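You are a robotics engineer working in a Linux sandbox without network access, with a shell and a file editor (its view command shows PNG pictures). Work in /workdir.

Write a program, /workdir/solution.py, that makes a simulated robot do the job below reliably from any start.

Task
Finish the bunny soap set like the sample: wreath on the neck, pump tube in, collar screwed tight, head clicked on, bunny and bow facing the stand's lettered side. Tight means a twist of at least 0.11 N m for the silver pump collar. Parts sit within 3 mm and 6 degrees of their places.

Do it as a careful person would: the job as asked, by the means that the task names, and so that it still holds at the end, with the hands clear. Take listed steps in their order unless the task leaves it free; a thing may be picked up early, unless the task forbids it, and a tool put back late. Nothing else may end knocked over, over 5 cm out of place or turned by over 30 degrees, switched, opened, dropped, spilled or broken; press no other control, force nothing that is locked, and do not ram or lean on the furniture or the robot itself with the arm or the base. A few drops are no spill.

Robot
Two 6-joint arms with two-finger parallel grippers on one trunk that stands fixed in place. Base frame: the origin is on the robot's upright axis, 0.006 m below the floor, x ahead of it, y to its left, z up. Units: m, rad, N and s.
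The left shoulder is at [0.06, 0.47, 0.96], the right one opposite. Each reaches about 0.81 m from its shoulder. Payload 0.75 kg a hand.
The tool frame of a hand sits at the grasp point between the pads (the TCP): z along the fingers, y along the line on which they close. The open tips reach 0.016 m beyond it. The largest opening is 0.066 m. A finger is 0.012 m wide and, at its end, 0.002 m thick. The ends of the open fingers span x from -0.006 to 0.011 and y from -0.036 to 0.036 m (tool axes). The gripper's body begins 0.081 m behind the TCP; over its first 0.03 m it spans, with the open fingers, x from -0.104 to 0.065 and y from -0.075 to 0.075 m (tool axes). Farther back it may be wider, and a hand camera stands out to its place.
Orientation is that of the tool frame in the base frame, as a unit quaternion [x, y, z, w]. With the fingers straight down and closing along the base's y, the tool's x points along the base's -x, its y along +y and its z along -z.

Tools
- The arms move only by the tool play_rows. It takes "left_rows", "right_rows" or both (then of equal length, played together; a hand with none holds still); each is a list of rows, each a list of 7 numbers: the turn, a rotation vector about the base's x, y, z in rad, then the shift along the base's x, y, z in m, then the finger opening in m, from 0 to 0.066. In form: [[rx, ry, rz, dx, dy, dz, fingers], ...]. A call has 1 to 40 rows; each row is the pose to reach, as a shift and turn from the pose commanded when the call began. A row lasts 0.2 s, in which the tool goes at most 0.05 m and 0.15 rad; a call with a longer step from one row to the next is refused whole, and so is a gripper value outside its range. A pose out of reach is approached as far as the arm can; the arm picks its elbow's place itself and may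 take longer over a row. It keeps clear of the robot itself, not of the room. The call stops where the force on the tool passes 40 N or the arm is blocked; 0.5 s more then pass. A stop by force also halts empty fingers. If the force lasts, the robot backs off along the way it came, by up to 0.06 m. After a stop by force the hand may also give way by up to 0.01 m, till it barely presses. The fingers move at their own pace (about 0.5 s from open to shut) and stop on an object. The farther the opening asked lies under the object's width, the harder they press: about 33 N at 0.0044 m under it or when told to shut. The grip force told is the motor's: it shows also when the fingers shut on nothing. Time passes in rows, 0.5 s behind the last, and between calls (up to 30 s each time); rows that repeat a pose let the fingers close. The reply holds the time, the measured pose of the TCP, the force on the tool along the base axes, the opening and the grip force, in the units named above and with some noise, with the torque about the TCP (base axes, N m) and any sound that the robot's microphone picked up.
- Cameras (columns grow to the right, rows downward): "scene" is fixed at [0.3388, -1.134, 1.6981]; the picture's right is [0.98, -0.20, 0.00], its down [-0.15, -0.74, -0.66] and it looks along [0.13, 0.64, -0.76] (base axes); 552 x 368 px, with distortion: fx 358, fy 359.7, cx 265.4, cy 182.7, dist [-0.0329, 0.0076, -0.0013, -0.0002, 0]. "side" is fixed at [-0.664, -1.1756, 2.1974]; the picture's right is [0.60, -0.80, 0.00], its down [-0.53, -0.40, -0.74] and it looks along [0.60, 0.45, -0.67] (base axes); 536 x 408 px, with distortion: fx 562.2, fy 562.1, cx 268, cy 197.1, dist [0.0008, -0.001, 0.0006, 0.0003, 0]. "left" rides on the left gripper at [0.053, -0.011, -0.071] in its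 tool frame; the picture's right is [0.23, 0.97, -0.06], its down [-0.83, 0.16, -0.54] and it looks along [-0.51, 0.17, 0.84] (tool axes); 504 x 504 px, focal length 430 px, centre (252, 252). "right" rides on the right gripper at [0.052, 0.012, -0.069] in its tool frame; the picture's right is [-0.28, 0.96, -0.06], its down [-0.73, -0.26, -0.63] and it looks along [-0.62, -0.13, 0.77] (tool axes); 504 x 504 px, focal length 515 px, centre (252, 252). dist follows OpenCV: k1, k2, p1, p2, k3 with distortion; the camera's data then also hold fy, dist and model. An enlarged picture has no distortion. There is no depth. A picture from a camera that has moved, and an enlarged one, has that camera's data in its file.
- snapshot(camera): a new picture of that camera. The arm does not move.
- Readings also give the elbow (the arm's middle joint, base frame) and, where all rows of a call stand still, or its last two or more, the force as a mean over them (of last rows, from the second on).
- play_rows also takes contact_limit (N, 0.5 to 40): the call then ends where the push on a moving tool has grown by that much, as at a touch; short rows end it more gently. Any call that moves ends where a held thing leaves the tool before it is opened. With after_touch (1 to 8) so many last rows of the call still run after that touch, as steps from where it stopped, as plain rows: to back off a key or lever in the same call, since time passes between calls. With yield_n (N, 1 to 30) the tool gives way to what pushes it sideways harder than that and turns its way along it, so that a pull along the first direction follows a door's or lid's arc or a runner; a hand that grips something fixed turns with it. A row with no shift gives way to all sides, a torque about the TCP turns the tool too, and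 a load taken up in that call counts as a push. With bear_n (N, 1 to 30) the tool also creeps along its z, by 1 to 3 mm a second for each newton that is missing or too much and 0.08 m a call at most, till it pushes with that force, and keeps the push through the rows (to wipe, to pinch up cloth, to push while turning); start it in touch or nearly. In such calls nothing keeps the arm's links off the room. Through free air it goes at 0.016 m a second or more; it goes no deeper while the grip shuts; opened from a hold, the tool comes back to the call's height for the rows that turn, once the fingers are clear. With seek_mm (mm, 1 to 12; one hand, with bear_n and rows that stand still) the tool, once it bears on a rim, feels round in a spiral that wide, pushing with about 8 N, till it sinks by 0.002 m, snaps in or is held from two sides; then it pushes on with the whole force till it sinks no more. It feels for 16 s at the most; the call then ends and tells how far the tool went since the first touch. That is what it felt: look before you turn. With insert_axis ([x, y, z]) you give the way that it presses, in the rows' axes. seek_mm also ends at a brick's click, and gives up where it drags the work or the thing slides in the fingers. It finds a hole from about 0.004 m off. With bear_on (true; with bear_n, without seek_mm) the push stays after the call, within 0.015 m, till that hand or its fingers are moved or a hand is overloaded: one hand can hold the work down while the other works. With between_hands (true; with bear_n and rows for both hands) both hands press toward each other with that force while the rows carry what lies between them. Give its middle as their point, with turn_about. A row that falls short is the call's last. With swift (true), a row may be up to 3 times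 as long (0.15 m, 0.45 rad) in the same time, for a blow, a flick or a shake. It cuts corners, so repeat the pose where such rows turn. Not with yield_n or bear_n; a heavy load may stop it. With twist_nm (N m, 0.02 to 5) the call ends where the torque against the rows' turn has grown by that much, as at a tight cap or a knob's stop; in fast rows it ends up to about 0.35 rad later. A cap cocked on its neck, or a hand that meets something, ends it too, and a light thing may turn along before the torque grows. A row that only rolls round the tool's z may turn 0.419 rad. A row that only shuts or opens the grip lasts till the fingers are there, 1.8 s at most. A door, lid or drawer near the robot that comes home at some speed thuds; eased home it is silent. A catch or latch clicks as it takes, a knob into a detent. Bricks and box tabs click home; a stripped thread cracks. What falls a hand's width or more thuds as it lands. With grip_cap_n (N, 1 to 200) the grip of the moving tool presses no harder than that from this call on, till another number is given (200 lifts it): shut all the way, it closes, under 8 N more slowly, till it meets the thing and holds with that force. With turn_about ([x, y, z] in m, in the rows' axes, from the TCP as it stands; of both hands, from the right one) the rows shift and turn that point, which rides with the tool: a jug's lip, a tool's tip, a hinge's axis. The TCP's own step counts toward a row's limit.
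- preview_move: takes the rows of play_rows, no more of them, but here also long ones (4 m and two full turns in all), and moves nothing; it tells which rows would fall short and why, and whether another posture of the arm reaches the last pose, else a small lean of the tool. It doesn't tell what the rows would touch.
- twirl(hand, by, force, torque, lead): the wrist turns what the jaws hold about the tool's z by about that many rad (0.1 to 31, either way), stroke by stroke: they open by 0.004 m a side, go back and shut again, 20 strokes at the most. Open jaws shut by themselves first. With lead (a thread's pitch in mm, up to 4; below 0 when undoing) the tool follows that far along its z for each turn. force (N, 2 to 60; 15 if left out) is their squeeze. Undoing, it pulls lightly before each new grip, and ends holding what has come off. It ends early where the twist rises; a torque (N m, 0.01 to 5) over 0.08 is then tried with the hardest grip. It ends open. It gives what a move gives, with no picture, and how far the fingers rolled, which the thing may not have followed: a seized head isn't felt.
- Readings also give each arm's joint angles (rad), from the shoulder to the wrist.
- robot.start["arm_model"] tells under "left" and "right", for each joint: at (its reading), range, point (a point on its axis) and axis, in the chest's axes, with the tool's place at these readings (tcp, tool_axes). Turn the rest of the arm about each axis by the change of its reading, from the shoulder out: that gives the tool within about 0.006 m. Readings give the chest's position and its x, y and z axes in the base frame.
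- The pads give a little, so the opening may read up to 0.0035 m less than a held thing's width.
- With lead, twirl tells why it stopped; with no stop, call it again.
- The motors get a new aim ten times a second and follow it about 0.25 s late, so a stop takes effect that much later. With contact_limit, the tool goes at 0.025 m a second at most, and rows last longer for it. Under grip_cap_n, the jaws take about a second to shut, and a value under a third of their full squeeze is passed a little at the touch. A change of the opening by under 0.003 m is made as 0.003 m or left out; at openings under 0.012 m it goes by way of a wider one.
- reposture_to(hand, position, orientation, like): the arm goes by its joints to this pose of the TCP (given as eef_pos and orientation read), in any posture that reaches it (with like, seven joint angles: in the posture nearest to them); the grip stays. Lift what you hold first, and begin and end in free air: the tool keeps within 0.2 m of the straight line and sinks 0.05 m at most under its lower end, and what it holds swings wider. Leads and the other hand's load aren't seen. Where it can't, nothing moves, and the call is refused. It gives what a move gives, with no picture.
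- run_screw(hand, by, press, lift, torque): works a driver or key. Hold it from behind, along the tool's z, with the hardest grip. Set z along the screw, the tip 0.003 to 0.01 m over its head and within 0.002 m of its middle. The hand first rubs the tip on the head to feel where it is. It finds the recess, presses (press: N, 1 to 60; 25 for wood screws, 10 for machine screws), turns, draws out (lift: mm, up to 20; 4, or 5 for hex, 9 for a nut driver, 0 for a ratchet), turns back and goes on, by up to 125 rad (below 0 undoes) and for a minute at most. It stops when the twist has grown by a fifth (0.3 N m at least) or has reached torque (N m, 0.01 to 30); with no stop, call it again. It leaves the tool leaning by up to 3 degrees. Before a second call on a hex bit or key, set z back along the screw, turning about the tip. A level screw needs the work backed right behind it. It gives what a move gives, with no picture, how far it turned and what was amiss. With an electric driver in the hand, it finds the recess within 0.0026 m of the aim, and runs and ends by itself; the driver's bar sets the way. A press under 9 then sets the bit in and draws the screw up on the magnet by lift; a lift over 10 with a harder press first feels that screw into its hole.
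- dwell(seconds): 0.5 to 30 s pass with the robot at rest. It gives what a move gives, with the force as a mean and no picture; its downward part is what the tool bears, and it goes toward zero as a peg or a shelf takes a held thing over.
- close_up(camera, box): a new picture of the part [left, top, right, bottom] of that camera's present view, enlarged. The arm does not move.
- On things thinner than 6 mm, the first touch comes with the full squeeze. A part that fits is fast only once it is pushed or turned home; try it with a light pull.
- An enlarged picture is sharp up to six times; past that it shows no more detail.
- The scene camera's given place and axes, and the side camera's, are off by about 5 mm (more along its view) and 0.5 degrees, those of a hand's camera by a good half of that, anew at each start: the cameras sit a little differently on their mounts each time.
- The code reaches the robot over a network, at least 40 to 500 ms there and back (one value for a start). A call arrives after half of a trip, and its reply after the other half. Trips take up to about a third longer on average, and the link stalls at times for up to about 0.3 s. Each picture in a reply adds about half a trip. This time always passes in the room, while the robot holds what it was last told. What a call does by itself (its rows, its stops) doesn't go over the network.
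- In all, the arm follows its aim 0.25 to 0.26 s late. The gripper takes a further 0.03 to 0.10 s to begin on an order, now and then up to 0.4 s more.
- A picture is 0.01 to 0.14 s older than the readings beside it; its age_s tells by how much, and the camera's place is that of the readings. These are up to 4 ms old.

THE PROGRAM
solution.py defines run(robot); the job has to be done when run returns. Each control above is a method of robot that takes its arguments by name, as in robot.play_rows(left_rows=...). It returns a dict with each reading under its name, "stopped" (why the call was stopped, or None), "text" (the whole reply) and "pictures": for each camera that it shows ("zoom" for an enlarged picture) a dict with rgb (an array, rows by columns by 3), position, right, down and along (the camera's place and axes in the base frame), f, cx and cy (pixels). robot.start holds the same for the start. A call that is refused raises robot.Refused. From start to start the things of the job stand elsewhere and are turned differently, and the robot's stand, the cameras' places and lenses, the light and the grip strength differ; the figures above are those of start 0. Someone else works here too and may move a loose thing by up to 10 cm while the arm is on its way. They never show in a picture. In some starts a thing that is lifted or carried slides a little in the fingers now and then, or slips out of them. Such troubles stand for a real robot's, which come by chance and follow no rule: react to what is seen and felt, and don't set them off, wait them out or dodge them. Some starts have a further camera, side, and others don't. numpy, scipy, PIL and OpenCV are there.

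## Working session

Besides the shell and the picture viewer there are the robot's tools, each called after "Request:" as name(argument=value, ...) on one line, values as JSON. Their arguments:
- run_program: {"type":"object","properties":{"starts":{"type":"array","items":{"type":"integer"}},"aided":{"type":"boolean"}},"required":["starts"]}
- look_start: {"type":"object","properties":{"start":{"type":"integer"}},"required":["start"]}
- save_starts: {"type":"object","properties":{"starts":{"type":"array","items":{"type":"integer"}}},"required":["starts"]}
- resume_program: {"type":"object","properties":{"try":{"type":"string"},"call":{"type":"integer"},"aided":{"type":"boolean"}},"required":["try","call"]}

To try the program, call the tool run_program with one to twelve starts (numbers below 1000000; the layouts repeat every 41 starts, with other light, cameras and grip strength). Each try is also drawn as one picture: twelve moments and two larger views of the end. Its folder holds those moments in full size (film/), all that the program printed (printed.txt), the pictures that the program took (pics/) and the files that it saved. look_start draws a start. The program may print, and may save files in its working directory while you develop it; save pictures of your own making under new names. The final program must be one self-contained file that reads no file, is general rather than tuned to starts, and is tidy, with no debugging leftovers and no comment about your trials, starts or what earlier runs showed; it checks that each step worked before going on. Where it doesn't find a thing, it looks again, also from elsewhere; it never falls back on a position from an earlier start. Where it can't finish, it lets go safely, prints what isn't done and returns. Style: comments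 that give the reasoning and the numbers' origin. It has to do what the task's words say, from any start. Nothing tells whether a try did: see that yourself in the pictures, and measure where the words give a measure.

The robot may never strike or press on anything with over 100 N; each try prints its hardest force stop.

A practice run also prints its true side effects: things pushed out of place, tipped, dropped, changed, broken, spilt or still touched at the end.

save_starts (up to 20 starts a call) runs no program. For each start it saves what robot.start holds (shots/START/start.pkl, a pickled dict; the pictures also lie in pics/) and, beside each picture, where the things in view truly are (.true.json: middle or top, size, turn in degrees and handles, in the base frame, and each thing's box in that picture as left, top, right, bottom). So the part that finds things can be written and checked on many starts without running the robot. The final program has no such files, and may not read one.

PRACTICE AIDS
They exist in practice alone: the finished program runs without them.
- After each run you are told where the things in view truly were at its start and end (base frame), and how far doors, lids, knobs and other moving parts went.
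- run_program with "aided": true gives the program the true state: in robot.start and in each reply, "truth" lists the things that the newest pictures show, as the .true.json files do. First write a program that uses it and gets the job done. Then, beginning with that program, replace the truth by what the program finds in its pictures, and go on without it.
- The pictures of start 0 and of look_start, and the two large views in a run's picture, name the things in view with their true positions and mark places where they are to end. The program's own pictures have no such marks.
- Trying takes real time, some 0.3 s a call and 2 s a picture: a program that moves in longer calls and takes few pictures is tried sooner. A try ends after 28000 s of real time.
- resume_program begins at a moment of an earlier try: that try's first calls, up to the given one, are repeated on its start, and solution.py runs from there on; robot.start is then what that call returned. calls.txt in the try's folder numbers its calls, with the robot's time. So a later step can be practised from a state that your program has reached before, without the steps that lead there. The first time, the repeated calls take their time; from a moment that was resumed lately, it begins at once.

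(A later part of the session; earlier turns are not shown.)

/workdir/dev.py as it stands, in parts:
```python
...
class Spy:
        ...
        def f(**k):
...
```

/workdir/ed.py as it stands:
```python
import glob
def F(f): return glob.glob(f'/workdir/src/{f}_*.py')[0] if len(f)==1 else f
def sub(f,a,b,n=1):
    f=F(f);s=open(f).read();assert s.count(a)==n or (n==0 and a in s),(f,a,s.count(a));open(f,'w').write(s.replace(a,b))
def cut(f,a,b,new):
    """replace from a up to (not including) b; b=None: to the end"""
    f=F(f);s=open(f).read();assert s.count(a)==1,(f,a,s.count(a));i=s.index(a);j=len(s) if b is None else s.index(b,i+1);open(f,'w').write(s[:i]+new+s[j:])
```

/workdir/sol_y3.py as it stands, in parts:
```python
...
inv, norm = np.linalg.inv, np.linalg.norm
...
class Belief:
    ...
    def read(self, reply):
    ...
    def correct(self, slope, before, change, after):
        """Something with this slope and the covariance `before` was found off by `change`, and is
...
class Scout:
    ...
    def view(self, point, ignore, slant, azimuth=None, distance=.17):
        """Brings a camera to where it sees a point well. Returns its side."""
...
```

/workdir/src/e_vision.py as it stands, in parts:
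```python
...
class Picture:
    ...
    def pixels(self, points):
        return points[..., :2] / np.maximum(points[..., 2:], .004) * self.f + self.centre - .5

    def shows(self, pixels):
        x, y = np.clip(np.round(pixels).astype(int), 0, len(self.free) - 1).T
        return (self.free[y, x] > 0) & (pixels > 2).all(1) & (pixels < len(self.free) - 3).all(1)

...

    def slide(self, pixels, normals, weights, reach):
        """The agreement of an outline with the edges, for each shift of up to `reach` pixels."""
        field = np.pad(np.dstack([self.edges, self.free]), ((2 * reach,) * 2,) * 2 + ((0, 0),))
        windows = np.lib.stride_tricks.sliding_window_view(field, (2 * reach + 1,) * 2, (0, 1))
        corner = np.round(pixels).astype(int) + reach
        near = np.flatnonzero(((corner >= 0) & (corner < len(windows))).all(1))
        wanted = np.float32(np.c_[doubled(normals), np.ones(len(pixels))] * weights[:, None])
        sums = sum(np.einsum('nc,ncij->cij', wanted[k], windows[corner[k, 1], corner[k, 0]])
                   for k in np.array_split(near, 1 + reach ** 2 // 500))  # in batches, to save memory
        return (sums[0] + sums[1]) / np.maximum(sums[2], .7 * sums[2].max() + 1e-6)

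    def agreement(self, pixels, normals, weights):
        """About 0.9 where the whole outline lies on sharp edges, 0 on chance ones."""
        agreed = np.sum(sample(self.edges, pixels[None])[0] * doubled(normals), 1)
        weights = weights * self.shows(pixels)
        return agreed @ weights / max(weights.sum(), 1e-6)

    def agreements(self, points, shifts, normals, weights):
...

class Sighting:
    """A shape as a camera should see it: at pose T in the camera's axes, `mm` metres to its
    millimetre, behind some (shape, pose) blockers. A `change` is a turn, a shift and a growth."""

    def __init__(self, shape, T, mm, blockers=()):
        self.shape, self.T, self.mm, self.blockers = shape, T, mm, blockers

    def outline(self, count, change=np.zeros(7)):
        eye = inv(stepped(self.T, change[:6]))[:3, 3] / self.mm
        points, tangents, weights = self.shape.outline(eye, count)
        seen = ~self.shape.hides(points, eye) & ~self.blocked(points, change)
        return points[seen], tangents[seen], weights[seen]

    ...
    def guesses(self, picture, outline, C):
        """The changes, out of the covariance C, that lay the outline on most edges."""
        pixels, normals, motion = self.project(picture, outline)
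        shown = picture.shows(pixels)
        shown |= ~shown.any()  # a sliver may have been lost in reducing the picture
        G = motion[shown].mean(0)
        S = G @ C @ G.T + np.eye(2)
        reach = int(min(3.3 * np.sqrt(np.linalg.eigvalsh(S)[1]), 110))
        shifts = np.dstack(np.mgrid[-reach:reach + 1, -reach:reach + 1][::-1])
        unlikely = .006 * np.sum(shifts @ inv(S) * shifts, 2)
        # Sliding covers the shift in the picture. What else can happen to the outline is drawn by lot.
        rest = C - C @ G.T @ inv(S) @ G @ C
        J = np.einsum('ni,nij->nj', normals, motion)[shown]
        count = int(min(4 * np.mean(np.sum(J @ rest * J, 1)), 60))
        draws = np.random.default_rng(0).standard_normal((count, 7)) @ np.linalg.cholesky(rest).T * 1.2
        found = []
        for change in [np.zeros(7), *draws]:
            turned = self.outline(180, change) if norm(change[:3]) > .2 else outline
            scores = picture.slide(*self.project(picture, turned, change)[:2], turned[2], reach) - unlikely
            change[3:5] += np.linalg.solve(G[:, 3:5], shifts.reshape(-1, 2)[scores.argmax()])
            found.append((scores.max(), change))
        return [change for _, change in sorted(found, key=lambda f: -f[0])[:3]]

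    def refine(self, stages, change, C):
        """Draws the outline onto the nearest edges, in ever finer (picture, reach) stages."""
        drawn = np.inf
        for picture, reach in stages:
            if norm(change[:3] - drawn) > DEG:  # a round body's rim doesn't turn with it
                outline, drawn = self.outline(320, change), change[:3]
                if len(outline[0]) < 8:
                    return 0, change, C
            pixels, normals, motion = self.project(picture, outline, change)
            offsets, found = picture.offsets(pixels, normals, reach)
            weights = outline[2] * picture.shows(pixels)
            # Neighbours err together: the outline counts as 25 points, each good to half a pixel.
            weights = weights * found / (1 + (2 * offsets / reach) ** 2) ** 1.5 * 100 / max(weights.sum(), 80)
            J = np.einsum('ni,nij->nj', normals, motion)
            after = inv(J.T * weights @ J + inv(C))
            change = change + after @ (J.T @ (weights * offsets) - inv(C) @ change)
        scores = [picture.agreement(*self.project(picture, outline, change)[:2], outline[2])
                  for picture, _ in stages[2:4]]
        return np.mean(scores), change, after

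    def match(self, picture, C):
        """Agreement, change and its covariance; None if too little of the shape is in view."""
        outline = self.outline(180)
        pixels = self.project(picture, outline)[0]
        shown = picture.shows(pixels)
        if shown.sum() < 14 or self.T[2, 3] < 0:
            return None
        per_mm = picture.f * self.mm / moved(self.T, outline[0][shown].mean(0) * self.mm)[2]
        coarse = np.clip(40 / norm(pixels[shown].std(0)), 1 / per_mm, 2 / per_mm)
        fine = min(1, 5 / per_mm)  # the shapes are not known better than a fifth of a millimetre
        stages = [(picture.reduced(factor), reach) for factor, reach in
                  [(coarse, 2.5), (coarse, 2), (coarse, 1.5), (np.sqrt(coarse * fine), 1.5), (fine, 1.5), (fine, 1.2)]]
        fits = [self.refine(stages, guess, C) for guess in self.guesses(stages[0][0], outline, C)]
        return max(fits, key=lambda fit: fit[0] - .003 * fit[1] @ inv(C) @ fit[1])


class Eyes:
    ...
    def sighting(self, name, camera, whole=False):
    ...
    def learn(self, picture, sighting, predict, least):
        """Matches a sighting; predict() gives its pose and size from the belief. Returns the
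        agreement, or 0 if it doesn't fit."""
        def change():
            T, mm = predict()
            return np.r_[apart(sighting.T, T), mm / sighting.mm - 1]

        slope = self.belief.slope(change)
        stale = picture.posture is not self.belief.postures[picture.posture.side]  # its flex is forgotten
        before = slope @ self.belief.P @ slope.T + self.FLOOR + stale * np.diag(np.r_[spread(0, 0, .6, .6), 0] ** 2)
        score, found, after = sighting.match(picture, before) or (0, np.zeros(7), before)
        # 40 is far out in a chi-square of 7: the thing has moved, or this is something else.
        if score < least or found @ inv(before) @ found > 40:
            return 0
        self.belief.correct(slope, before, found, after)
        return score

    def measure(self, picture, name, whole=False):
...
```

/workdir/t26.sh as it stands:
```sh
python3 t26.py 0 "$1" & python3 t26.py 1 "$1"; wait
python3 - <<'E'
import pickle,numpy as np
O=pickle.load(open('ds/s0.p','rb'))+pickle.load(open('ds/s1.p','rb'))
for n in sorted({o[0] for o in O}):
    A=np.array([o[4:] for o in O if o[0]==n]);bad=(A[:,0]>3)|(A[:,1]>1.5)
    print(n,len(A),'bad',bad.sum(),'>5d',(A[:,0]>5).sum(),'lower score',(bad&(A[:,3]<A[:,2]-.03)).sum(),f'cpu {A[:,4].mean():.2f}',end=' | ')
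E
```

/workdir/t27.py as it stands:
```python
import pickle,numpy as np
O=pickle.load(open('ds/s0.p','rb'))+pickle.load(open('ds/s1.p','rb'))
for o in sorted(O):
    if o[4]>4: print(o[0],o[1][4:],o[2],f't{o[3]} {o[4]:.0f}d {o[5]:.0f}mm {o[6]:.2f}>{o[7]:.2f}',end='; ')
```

View /workdir/v/a.jpg

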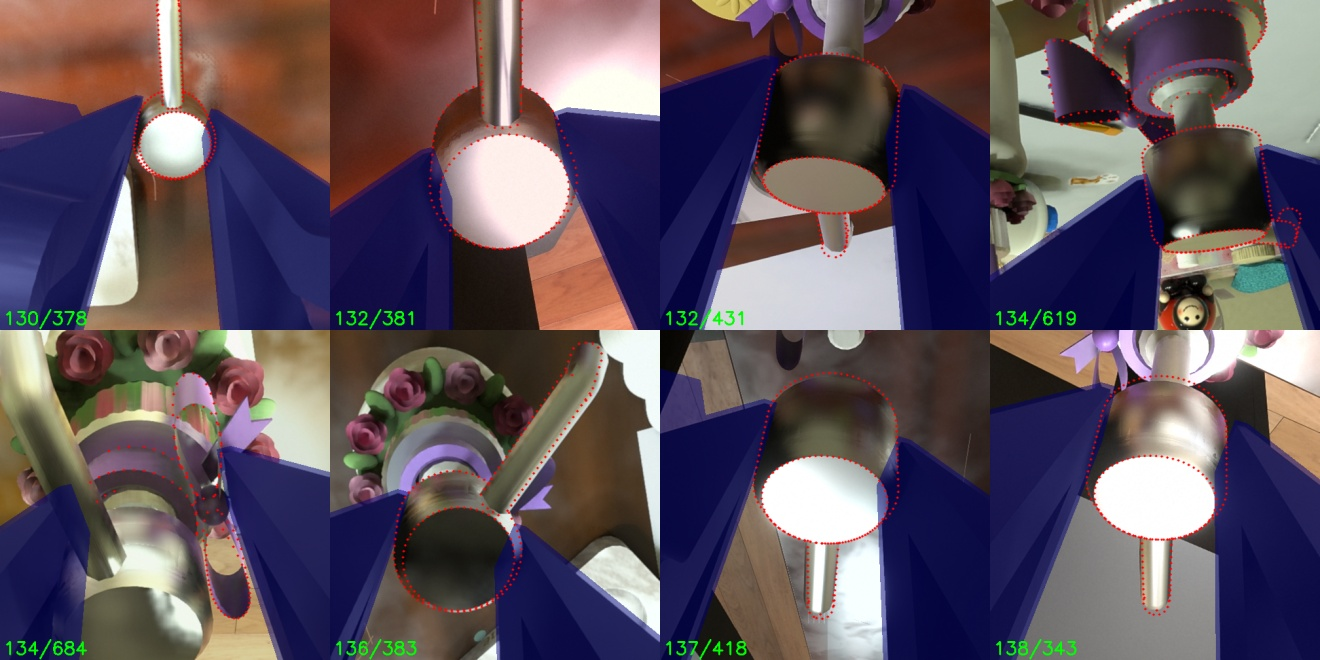

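```bash
cd /workdir && cp src/e_vision.py e_vision.bak && cat > e1.py <<'EOF'
from ed import *
sub('e', '''    def slide(self, pixels, normals, weights, reach):
        """The agreement of an outline with the edges, for each shift of up to `reach` pixels."""''', '''    def slide(self, pixels, normals, weights, reach, due):
        """The agreement of an outline with the edges, for each shift of up to `reach` pixels. If
        less than the `due` weight is in view, the rest counts as not agreeing."""''')
sub('e', "np.maximum(sums[2], .7 * sums[2].max() + 1e-6)", "np.maximum(sums[2], max(.7 * sums[2].max(), due))")
sub('e', '''        """About 0.9 where the whole outline lies on sharp edges, 0 on chance ones."""''', '''        """About 0.9 where the whole outline lies on sharp edges, 0 on chance ones; and the weight in view."""''')
sub('e', "        return agreed @ weights / max(weights.sum(), 1e-6)\n", "        return agreed @ weights / max(weights.sum(), 1e-6), weights.sum()\n")
sub('e', "count = int(min(4 * np.mean(np.sum(J @ rest * J, 1)), 60))", "count = int(min(12 * np.mean(np.sum(J @ rest * J, 1)), 150))")
sub('e', """        found = []
        for change in [np.zeros(7), *draws]:""", """        found, due = [], outline[2][shown].sum()
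        for change in [np.zeros(7), *draws]:""")
sub('e', "turned[2], reach) - unlikely", "turned[2], reach, due) - unlikely")
sub('e', "-f[0])[:3]]", "-f[0])[:3 + count // 15]]")
sub('e', "                    return 0, change, C\n", "                    return Fit(0, 0, change, C)\n")
sub('e', "        return np.mean(scores), change, after\n", "        return Fit(*np.mean(scores, 0), change, after)\n")
sub('e', '''        """Agreement, change and its covariance; None if too little of the shape is in view."""''', '''        """The best Fit; None if too little of the shape is in view. Hiding what doesn't agree
        behind a finger must not pay, so a fit counts by how much of it shows."""''')
sub('e', "        return max(fits, key=lambda fit: fit[0] - .003 * fit[1] @ inv(C) @ fit[1])\n", """        most = max(1, *(fit.shown for fit in fits))
        return max(fits, key=lambda fit: fit.score * np.sqrt(fit.shown / most) - .003 * fit.change @ inv(C) @ fit.change)
""")
sub('e', "class Sighting:\n", "Fit = namedtuple('Fit', 'score shown change covariance')\n\n\nclass Sighting:\n")
sub('e', """        score, found, after = sighting.match(picture, before) or (0, np.zeros(7), before)
        # 40 is far out in a chi-square of 7: the thing has moved, or this is something else.
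        if score < least or found @ inv(before) @ found > 40:
            return 0
        self.belief.correct(slope, before, found, after)
        return score
""", """        fit = sighting.match(picture, before)
        # 40 is far out in a chi-square of 7: the thing has moved, or this is something else.
        if not fit or fit.score < least or fit.change @ inv(before) @ fit.change > 40:
            return 0
        self.belief.correct(slope, before, fit.change, fit.covariance)
        return fit.score
""")
s=open('dev.py').read().replace('r[1]','r.change');open('dev.py','w').write(s)
EOF
python3 e1.py; grep -n "\.agreement(\|\.slide(" src/*.py; grep -c "r.change" dev.py; bash t26.sh ""; echo; python3 t27.py
```

```text
src/e_vision.py:156:            scores = picture.slide(*self.project(picture, turned, change)[:2], turned[2], reach, due) - unlikely
src/e_vision.py:177:        scores = [picture.agreement(*self.project(picture, outline, change)[:2], outline[2])
3
bottle 12 bad 2 >5d 0 lower score 1 cpu 1.12 | bottleH 33 bad 5 >5d 3 lower score 1 cpu 1.42 | bow 99 bad 9 >5d 4 lower score 3 cpu 0.74 | collar 24 bad 0 >5d 0 lower score 0 cpu 0.39 | head 78 bad 15 >5d 2 lower score 2 cpu 0.82 | soap 27 bad 3 >5d 2 lower score 0 cpu 0.67 | tube 36 bad 1 >5d 0 lower score 0 cpu 0.82 | wreath 21 bad 1 >5d 0 lower score 1 cpu 0.90 | 
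bottleH 134 619 t0 12d 3mm 0.51>0.72; bottleH 134 619 t1 8d 6mm 0.51>0.73; bottleH 134 619 t2 8d 3mm 0.51>0.71; bow 134 388 t0 4d 1mm 0.71>0.71; bow 134 682 t0 7d 2mm 0.51>0.51; bow 134 682 t1 6d 2mm 0.51>0.50; bow 134 684 t1 6d 2mm 0.53>0.52; bow 134 684 t2 6d 2mm 0.53>0.52; head 130 378 t2 6d 3mm 0.79>0.79; head 132 381 t2 5d 2mm 0.80>0.77; head 136 376 t1 4d 1mm 0.66>0.63; head 137 386 t1 6d 5mm 0.70>0.70; soap 138 407 t1 14d 7mm 0.75>0.73; soap 138 407 t2 13d 7mm 0.75>0.72; 
```

```bash
cd /workdir && ls && wc -l src/*.py && cat b.sh && df -h . | tail -1
```

```text
__pycache__
a1.py
a10.py
a2.py
a3.py
a4.py
a5.py
a6.py
a7.py
a8.py
a9.py
acc.py
b.sh
ba.py
d.sh
dev.py
dist.py
dl.py
ds
ds.py
ds1.txt
ds2.txt
e1.py
e2.py
e3.py
e4.py
e5.py
e6.py
e_vision.bak
ed.py
ev.py
f1.py
f10.py
f2.py
f3.py
f4.py
f5.py
f6.py
f7.py
f8.py
f9.py
fits.py
hz.py
jl.py
jumps.py
kinset.pkl
lay.py
lib.py
mm.sh
mock.py
mock2.py
mods.py
mont.py
par.json
pics
plot.py
rp.py
rp2.py
runs
s.sh
sheet.py
shots
shp.py
shp2.py
sl.py
sl2.py
sl3.py
sol_y3.py
solution.py
src
start0
t1.py
t10.py
t11.py
t12.py
t13.py
t14.py
t15.py
t16.py
t17.py
t18.py
t19.py
t2.py
t20.py
t21.py
t22.py
t23.py
t24.py
t25.py
t26.py
t26.sh
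t27.py
t28.py
t3.py
t4.py
t4.sh
t5.py
t6.py
t7.py
t8.py
t9.py
tr.py
v
x1.py
x2.py
x3.py
x4.py
x5.py
x6.py
x7.py
x8.py
x9.py
xlib.py
y1.py
y2.py
y3.py
y4.py
y5.py
yw.py
   221 src/a_geom.py
   120 src/b_parts.py
    69 src/c_kin.py
   161 src/d_belief.py
   352 src/e_vision.py
   346 src/f_motion.py
   266 src/g_plan.py
   203 src/h_scout.py
   490 src/i_job.py
  2228 total
#!/bin/bash
cat src/[a-z]_*.py dev.py ${1:-y1.py} > solution.py && python3 -m py_compile solution.py
/dev/vda        252G   13G   69G  16% /
```

```bash
cd /workdir && cat src/f_motion.py
```

```text
# ----------------------------------------------------------------------------------------------
# Moving the arms
# ----------------------------------------------------------------------------------------------

WIDEST = .066
DOWN = pose(turn=np.diag([-1., 1., -1.]))  # fingers down, the camera on the -x side


class Trouble(Exception):
    """A step did not work out; it may be tried again."""


class NoWay(Trouble):
    """The arms can't do that as things stand; nothing has moved."""


class Lost(Trouble):
    """A thing is not where it was."""

    def __init__(self, name):
        super().__init__(f'the {name} is not to be seen where it should be')
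        self.name = name


def lattice(*spans, pitch=14):
    """Points on the surface of a box, from three (low, high) spans in mm."""
    grids = [np.linspace(a, b, int(abs(b - a) / pitch) + 2) for a, b in spans]
    return [p for p in itertools.product(*grids) if any(v in span for v, span in zip(p, spans))]


# Rail, motor and wrist, the bracket on one side and the camera on the other, in the tool's axes.
HAND_BODY = MM * np.vstack([lattice((-20, 32), (-75, 75), (-108, -81), pitch=18),
                            lattice((-30, 30), (-30, 30), (-230, -108), pitch=31),
                            lattice((-110, -35), (-24, 24), (-140, -96), pitch=26),
                            lattice((42, 67), (-24, 24), (-92, -64), pitch=17)])


def hand_points(opening):
    fingers = [finger(side, opening, z) for side in (-1, 1) for z in (16, 10, 3, -5, -14, -25, -36)]
    roots = [lattice((-23, 35), (side * (opening / MM / 2 + 6), side * (opening / MM / 2 + 24)), (-97, -46),
                     pitch=20) for side in (-1, 1)]
    return np.vstack([np.vstack(fingers + roots) * MM, HAND_BODY])


def bulk_points(name):
    return np.vstack([rounded(half_x, half_y, r, z)[:-1:3] + (x, y, 0)
                      for x, y, half_x, half_y, r, bottom, top in BULK[name]
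                      for z in np.linspace(bottom, top, int((top - bottom) / 20) + 2)])


def outside(hull, points):
    """How far points lie outside a convex outline on the table."""
    return (points[:, :2] @ hull.equations[:, :2].T + hull.equations[:, 2]).max(1)


class Obstacles:
    """All that one arm has to keep clear of, as it stands now; `alone` if the other will make way."""

    def __init__(self, belief, side, ignore=(), alone=False):
        self.side, self.mm, self.table = side, belief.mm, belief.table
        skipped = {*ignore, *belief.riders(side)}
        boxes = [(inv(belief.where(name)), box) for name in belief.parent if name not in skipped
                 for box in BULK[name]]
        boxes.append((np.eye(4), np.array([0, 0, .18, .6, .01, 0, .84]) / self.mm))  # the robot's platform
        self.back, self.boxes = (np.array(column, float) for column in zip(*boxes))
        self.known = ConvexHull(np.vstack([belief.ground, [(0, -.6), (0, .6), (.18, -.5), (.18, .5)]]))
        other = belief.postures[OTHER[side]]
        self.other = KDTree([SHOULDER[other.side]] if alone else np.vstack(
            [moved(belief.tool(other), hand_points(other.opening)), self.forearm(other.side, other.q)]))

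    @staticmethod
    def forearm(side, q):
        elbow, wrist, _ = links(side, q)
        across = unit(np.cross(wrist - elbow, UP))
        return np.vstack([np.linspace(elbow, wrist, 10) + .04 * out for out in (-UP, across, -across)])

    def distances(self, points):
        """From each box to each point."""
        local = (points @ self.back[:, :3, :3].transpose(0, 2, 1) + self.back[:, None, :3, 3]) / self.mm
        x, y, half_x, half_y, r, bottom, top = self.boxes.T[..., None]
        out = np.hypot(np.maximum(abs(local[..., 0] - x) - half_x + r, 0),
                       np.maximum(abs(local[..., 1] - y) - half_y + r, 0)) - r
        over = np.maximum(bottom - local[..., 2], local[..., 2] - top)
        gaps = np.hypot(np.maximum(out, 0), np.maximum(over, 0)) + np.minimum(np.maximum(out, over), 0)
        return gaps * self.mm

    def gaps(self, T, q, points):
        """From the hand's points (tool axes) and the forearm to all that is near. The table only
        counts for the hand's body, since the fingers work right on it."""
        points = np.vstack([moved(T, points), self.forearm(self.side, q)])
        to_arm = self.other.query(points, distance_upper_bound=.1)[0].min() - .025  # the robot's own margin
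        to_table = moved(T, HAND_BODY)[:, 2].min() - self.table
        # Craft supplies stand round the parts. They count as a bank that rises at 45 degrees to
        # 0.14 m; as it is only a guess, a hand may dip into it if there is no other way.
        bank = np.minimum(outside(self.known, points) - .012, .14)
        to_bank = np.min(points[:, 2] - self.table - bank, where=bank > 0, initial=1)
        return np.r_[self.distances(points).min(1), to_arm, to_table, max(to_bank, to_bank / 6) + .006]


def line(A, B, axis=UP, laps=0, step=.012, turn=.1):
    """Poses from A (left out) to B. The tool's `axis` swings the short way while the tool twists
    round it, the short way or with a lap more or less."""
    a, b = A[:3, :3] @ axis, B[:3, :3] @ axis
    twist = rotvec((swing(a, b) @ A[:3, :3]).T @ B[:3, :3]) @ axis + 2 * np.pi * laps
    swung, shift = rotvec(swing(a, b)), B[:3, 3] - A[:3, 3]
    count = int(max(norm(shift) / step, np.hypot(twist, norm(swung)) / turn)) + 1
    return [pose(A[:3, 3] + shift * t, rot(swung * t) @ A[:3, :3] @ rot(axis * twist * t))
            for t in np.arange(1, count + 1) / count]


class Arm:
    """Takes true poses, and makes up for what the soft joints fall short by."""

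    # Friction lets a joint stand still while its command turns round and crosses twice this
    # angle. These are the low ends of the range, so that making up for it doesn't overshoot.
    PLAY = np.array([.3, 10, 6, 2.5, 2.5, 1.5]) * 1e-3
    STIFFNESS = np.array([130, 200, 180, 35, 55, 7.])  # N m/rad, from force readings against lead
    # Joint angles in the free air before the chest, with the wrist bent down and bent up.
    FLIP = {1: np.array([1.2, -.1, 1.9, 0, 1.3, 0]), -1: np.array([1.2, 0, 2.1, 0, -.6, 0])}

    def __init__(self, robot, belief, side):
        self.robot, self.belief, self.side = robot, belief, side
        self.opening = WIDEST
        self.aim = self.q  # what the joints are told
        self.way = np.zeros(6)  # where in its play each joint is, -1 to 1

    @property
    def posture(self):
        return self.belief.postures[self.side]

    @property
    def pose(self):
        return self.belief.where(self.side)

    @property
    def bent(self):
        return 1 if self.posture.q[4] >= 0 else -1

    @property
    def q(self):
        q = inverse(self.side, self.posture.read, self.bent)
        return self.posture.q if q is None else q

    @property
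    def bias(self):
        """How far the joints' commands lead them, apart from the play."""
        return self.aim - self.q - self.PLAY * self.way

    @property
    def load(self):
        return next(iter(self.belief.riders(self.side)), None)

    def solve(self, T, bent=None):
        """The joint readings at which the tool truly has the pose T; None if it is too far."""
        belief, side = self.belief, self.side
        q = inverse(side, inv(belief.base(side)) @ T @ small(-belief[side + ' flex']), bent or self.bent)
        return None if q is None else q - belief[side + ' joints']

    def reaches(self, T, slack=0., bent=None):
        """Like solve, within the joints' ranges. The elbow stays out of the unseen room beside."""
        q = self.solve(T, bent)
        if q is None:
            return None
        angles = q * [1, 1, 1, 1, np.sign(q[4]), 1]
        if (angles < LOWEST - slack).any() or (angles > HIGHEST + slack * np.array([1, .2, 1, 1, .3, .6])).any():
            return None
        return q if UPPER_ARM * np.sin(q[1] + CRANK) * np.sin(q[0]) > -.025 - .1 * slack else None

    def call(self, control, **arguments):
        reply = getattr(self.robot, control)(**arguments)
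        self.belief.read(reply)
        return reply

    def send(self, targets, bias=None, **options):
        """Plays joint targets, a row each. A given bias replaces the present one, which is how a
        push is taken back."""
        bias, previous, poses = self.bias if bias is None else bias, self.q, [forward(self.side, self.aim)]
        for q in targets:
            self.way, previous = np.clip(self.way + (q - previous) / .0025, -1, 1), q
            self.aim = q + bias + self.PLAY * self.way
            poses += line(poses[-1], forward(self.side, self.aim), step=.045, turn=.145)
        for k in range(0, len(poses) - 1, 40):
            rows = [[*apart(poses[k], T).round(6).tolist(), float(self.opening)] for T in poses[k + 1:k + 41]]
            reply = self.call('play_rows', **{self.side + '_rows': rows}, **options)
            miss = apart(self.posture.read, poses[k + len(rows)])
            fell_short = 'out of reach' in reply['text'] and (norm(miss[:3]) > .08 or norm(miss[3:]) > .02)
            if reply['stopped'] or fell_short:
                self.aim, self.way = self.q, np.zeros(6)  # the command is now the reading
                if 'torque grew' in str(reply['stopped']):
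                    break
                raise Trouble(reply['stopped'] or f'the {self.side} arm fell short')
        return reply

    def fingers(self, opening, **options):
        self.opening = float(np.clip(opening, 0, WIDEST))
        return self.send([self.q] * 3, **options)

    def glide(self, goal, step=.008, **options):
        """Straight to a pose near by."""
        targets = [self.solve(T) for T in line(self.pose, goal, step=step)]
        if any(q is None for q in targets):
            raise NoWay(f'out of the {self.side} arm\'s reach')
        return self.send(targets, **options)

    def trim(self, goal, point=TIPS, within=.5 * MM, tries=6):
        """Brings a point of the tool over its place, using the waist and the wrist alone: the
        shoulder and the elbow carry the arm and stick too much for steps under a millimetre."""
        for _ in range(tries):
            q, at = self.q, pose(point)
            error = apart(self.pose @ at, goal @ at)
            if norm(error[3:5]) < within and abs(error[2]) < .02:
                return True
            J = arm_jacobian(self.side, q)
            J[3:] += np.cross(J[:3].T, self.pose[:3, :3] @ point).T
            J[:, 1:3] = 0
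            weights = 1 / np.array([.015, .015, .01, .2 * MM, .2 * MM, 2 * MM])
            self.send([q + .7 * np.linalg.lstsq(J * weights[:, None], error * weights, rcond=None)[0]])
        return False

    def sink(self, goal):
        """Straight down to a pose, or until something bears the hand with 5 N more than the joints'
        friction does. Returns the height that is left."""
        free, friction = self.bias, np.clip(self.posture.force[2], 2, 5)
        for _ in range(12):
            left, push = self.pose[2, 3] - goal[2, 3], self.posture.force[2] - friction
            if left < .7 * MM or push > 5:
                break
            self.glide(raised(goal, max(left - 7 * MM, 0)), step=.003)
        if push > 3:
            self.send([self.q], free)
        return left

    def press(self, newtons, over=None):
        """Pushes down harder by that much, without the soft wrist bending away; and, if it has
        crept aside, most of the way back over the given pose."""
        q = self.q
        if over is not None:
            q = q + .7 * (self.solve(raised(over, self.pose[2, 3] - over[2, 3])) - self.solve(self.pose))
        return self.send([q] * 2, self.bias - newtons * arm_jacobian(self.side, self.q)[5] / self.STIFFNESS)

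    def roll(self, angle, step=.14, lead=0., **options):
        """Turns about the tool's own axis, sinking by `lead` for each full turn."""
        sinking = (self.solve(raised(self.pose, -lead)) - self.solve(self.pose)) / (2 * np.pi)
        change = (sinking + SIGN[self.side] * np.eye(6)[5]) * angle
        return self.send(np.linspace(self.q, self.q + change, int(abs(angle) / step) + 2)[1:], **options)

    def points(self):
        """The hand and its load, in the tool's axes."""
        belief = self.belief
        return np.vstack([hand_points(self.posture.opening)] + [
            moved(belief.between(self.side, name), bulk_points(name) * belief.mm)
            for name in belief.riders(self.side)])

    def routes(self, goal, axis):
        """Ways to a goal as lists of legs: up, across and down; and round by the shoulder, where
        the arm is too short to rise, or to take a leaning hand round its load."""
        start = self.pose
        inward = unit((2 * SHOULDER[self.side] - start[:3, 3] - goal[:3, 3]) * [1, 1, 0])
        bends = np.array([(0, 0, 0), (-.07, 0, 0), (.07, 0, 0)] + [inward * .1, inward * .2] * bool(self.load))

        def over(T, height):
            T = raised(T, max(height - T[2, 3], 0))
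            outward = unit((T[:3, 3] - SHOULDER[self.side]) * [1, 1, 0])
            shifted = (pose(outward * d) @ T for d in (0, -.015, -.03, -.05, -.08, .03, .06))
            return next((S for S in shifted if self.reaches(S, .06) is not None), T)

        low, high = sorted([start[2, 3], goal[2, 3]])
        for height in [low, high] + [h for h in np.arange(high + .02, self.belief.table + .4, .025)]:
            A, B = over(start, height), over(goal, height)
            for laps in (0, -1, 1):
                across = line(A, B, axis, laps)
                bows = np.sin(np.linspace(0, np.pi, len(across) + 1)[1:])
                for bend in bends:
                    yield [line(start, A), [pose(bend * k) @ T for k, T in zip(bows, across)], line(B, goal)]

    def plan(self, goal):
        """The best route, as legs of (joint angles, gap); short, but shy of things and the table."""
        obstacles, points = Obstacles(self.belief, self.side), self.points()

        def gap(T, q):
            return min(*obstacles.gaps(T, q, points), moved(T, points)[:, 2].min() - obstacles.table)

        if self.reaches(goal, .12) is None or gap(goal, self.solve(goal)) < MM:
            raise NoWay(f'the {self.side} arm can\'t get there')
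        least = min(4 * MM, gap(self.pose, self.q) - MM, gap(goal, self.solve(goal)) - MM)

        def rated(route, limit):
            legs, cost, before = [], 0, self.q
            for poses in route:
                legs.append([])
                for T in poses:
                    q = self.reaches(T, .15)
                    if q is None or abs(q - before).max() > .6 or cost > limit:
                        return np.inf, None
                    legs[-1].append((q, gap(T, q)))
                    if legs[-1][-1][1] < least:
                        return np.inf, None
                    cost, before = cost + 1 + 150 * np.exp(-max(legs[-1][-1][1], 0) / (4.5 * MM)), q
            return cost, legs

        best = np.inf, None
        upright = [self.belief.between(self.side, self.load)[:3, 2]] if self.load else []
        for axis in upright + [UP]:
            for route in self.routes(goal, axis):
                if sum(map(len, route)) < best[0]:
                    best = min(best, rated(route, best[0]), key=lambda option: option[0])
            if best[1]:
                return best[1]
        raise NoWay(f'no free way for the {self.side} arm')

    def travel(self, goal):
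        """Each leg is a call of its own, so that no corner is cut; fast only where there is room."""
        for leg in self.plan(goal):
            if abs(leg[-1][0] - self.q).max() < .004:
                continue
            targets = [self.q]
            for (q, gap), (following, _) in zip(leg, leg[1:]):
                step = apart(forward(self.side, targets[-1]), forward(self.side, following))
                if norm(step[3:]) > min(gap, .037) or norm(step[:3]) > .13:
                    targets.append(q)
            self.send(targets[1:] + [leg[-1][0]] * 2)

    def bend_wrist(self, bent):
        """A level hand at table height needs the wrist bent up (-1); all else has it bent down."""
        if self.bent != bent:
            self.travel(forward(self.side, self.FLIP[self.bent]))
            T = forward(self.side, self.FLIP[bent])
            self.call('reposture_to', hand=self.side, position=T[:3, 3].tolist(),
                      orientation=Rotation.from_matrix(T[:3, :3]).as_quat().tolist(),
                      like=np.insert(self.FLIP[bent], 2, 0).tolist())
            self.aim, self.way = self.FLIP[bent], np.zeros(6)

    def heading(self, place):
        return np.arctan2(*(place - SHOULDER[self.side])[1::-1])

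    def park(self):
        """Out of the other arm's way, with a load upright if that can be."""
        place = np.array([.33, -SIGN[self.side] * .36, self.belief.table + (.38 if self.load else .29)])
        self.bend_wrist(1)
        if norm(self.pose[:3, 3] - place) > .04:
            turns = sorted(np.arange(-3, 3.1, .5), key=abs) if self.load else []
            upright = (pose(place, rot(UP * turn) @ self.pose[:3, :3]) for turn in turns)
            self.travel(next((T for T in upright if self.reaches(T) is not None),
                             pose(place) @ about_z(self.heading(place)) @ DOWN))
```

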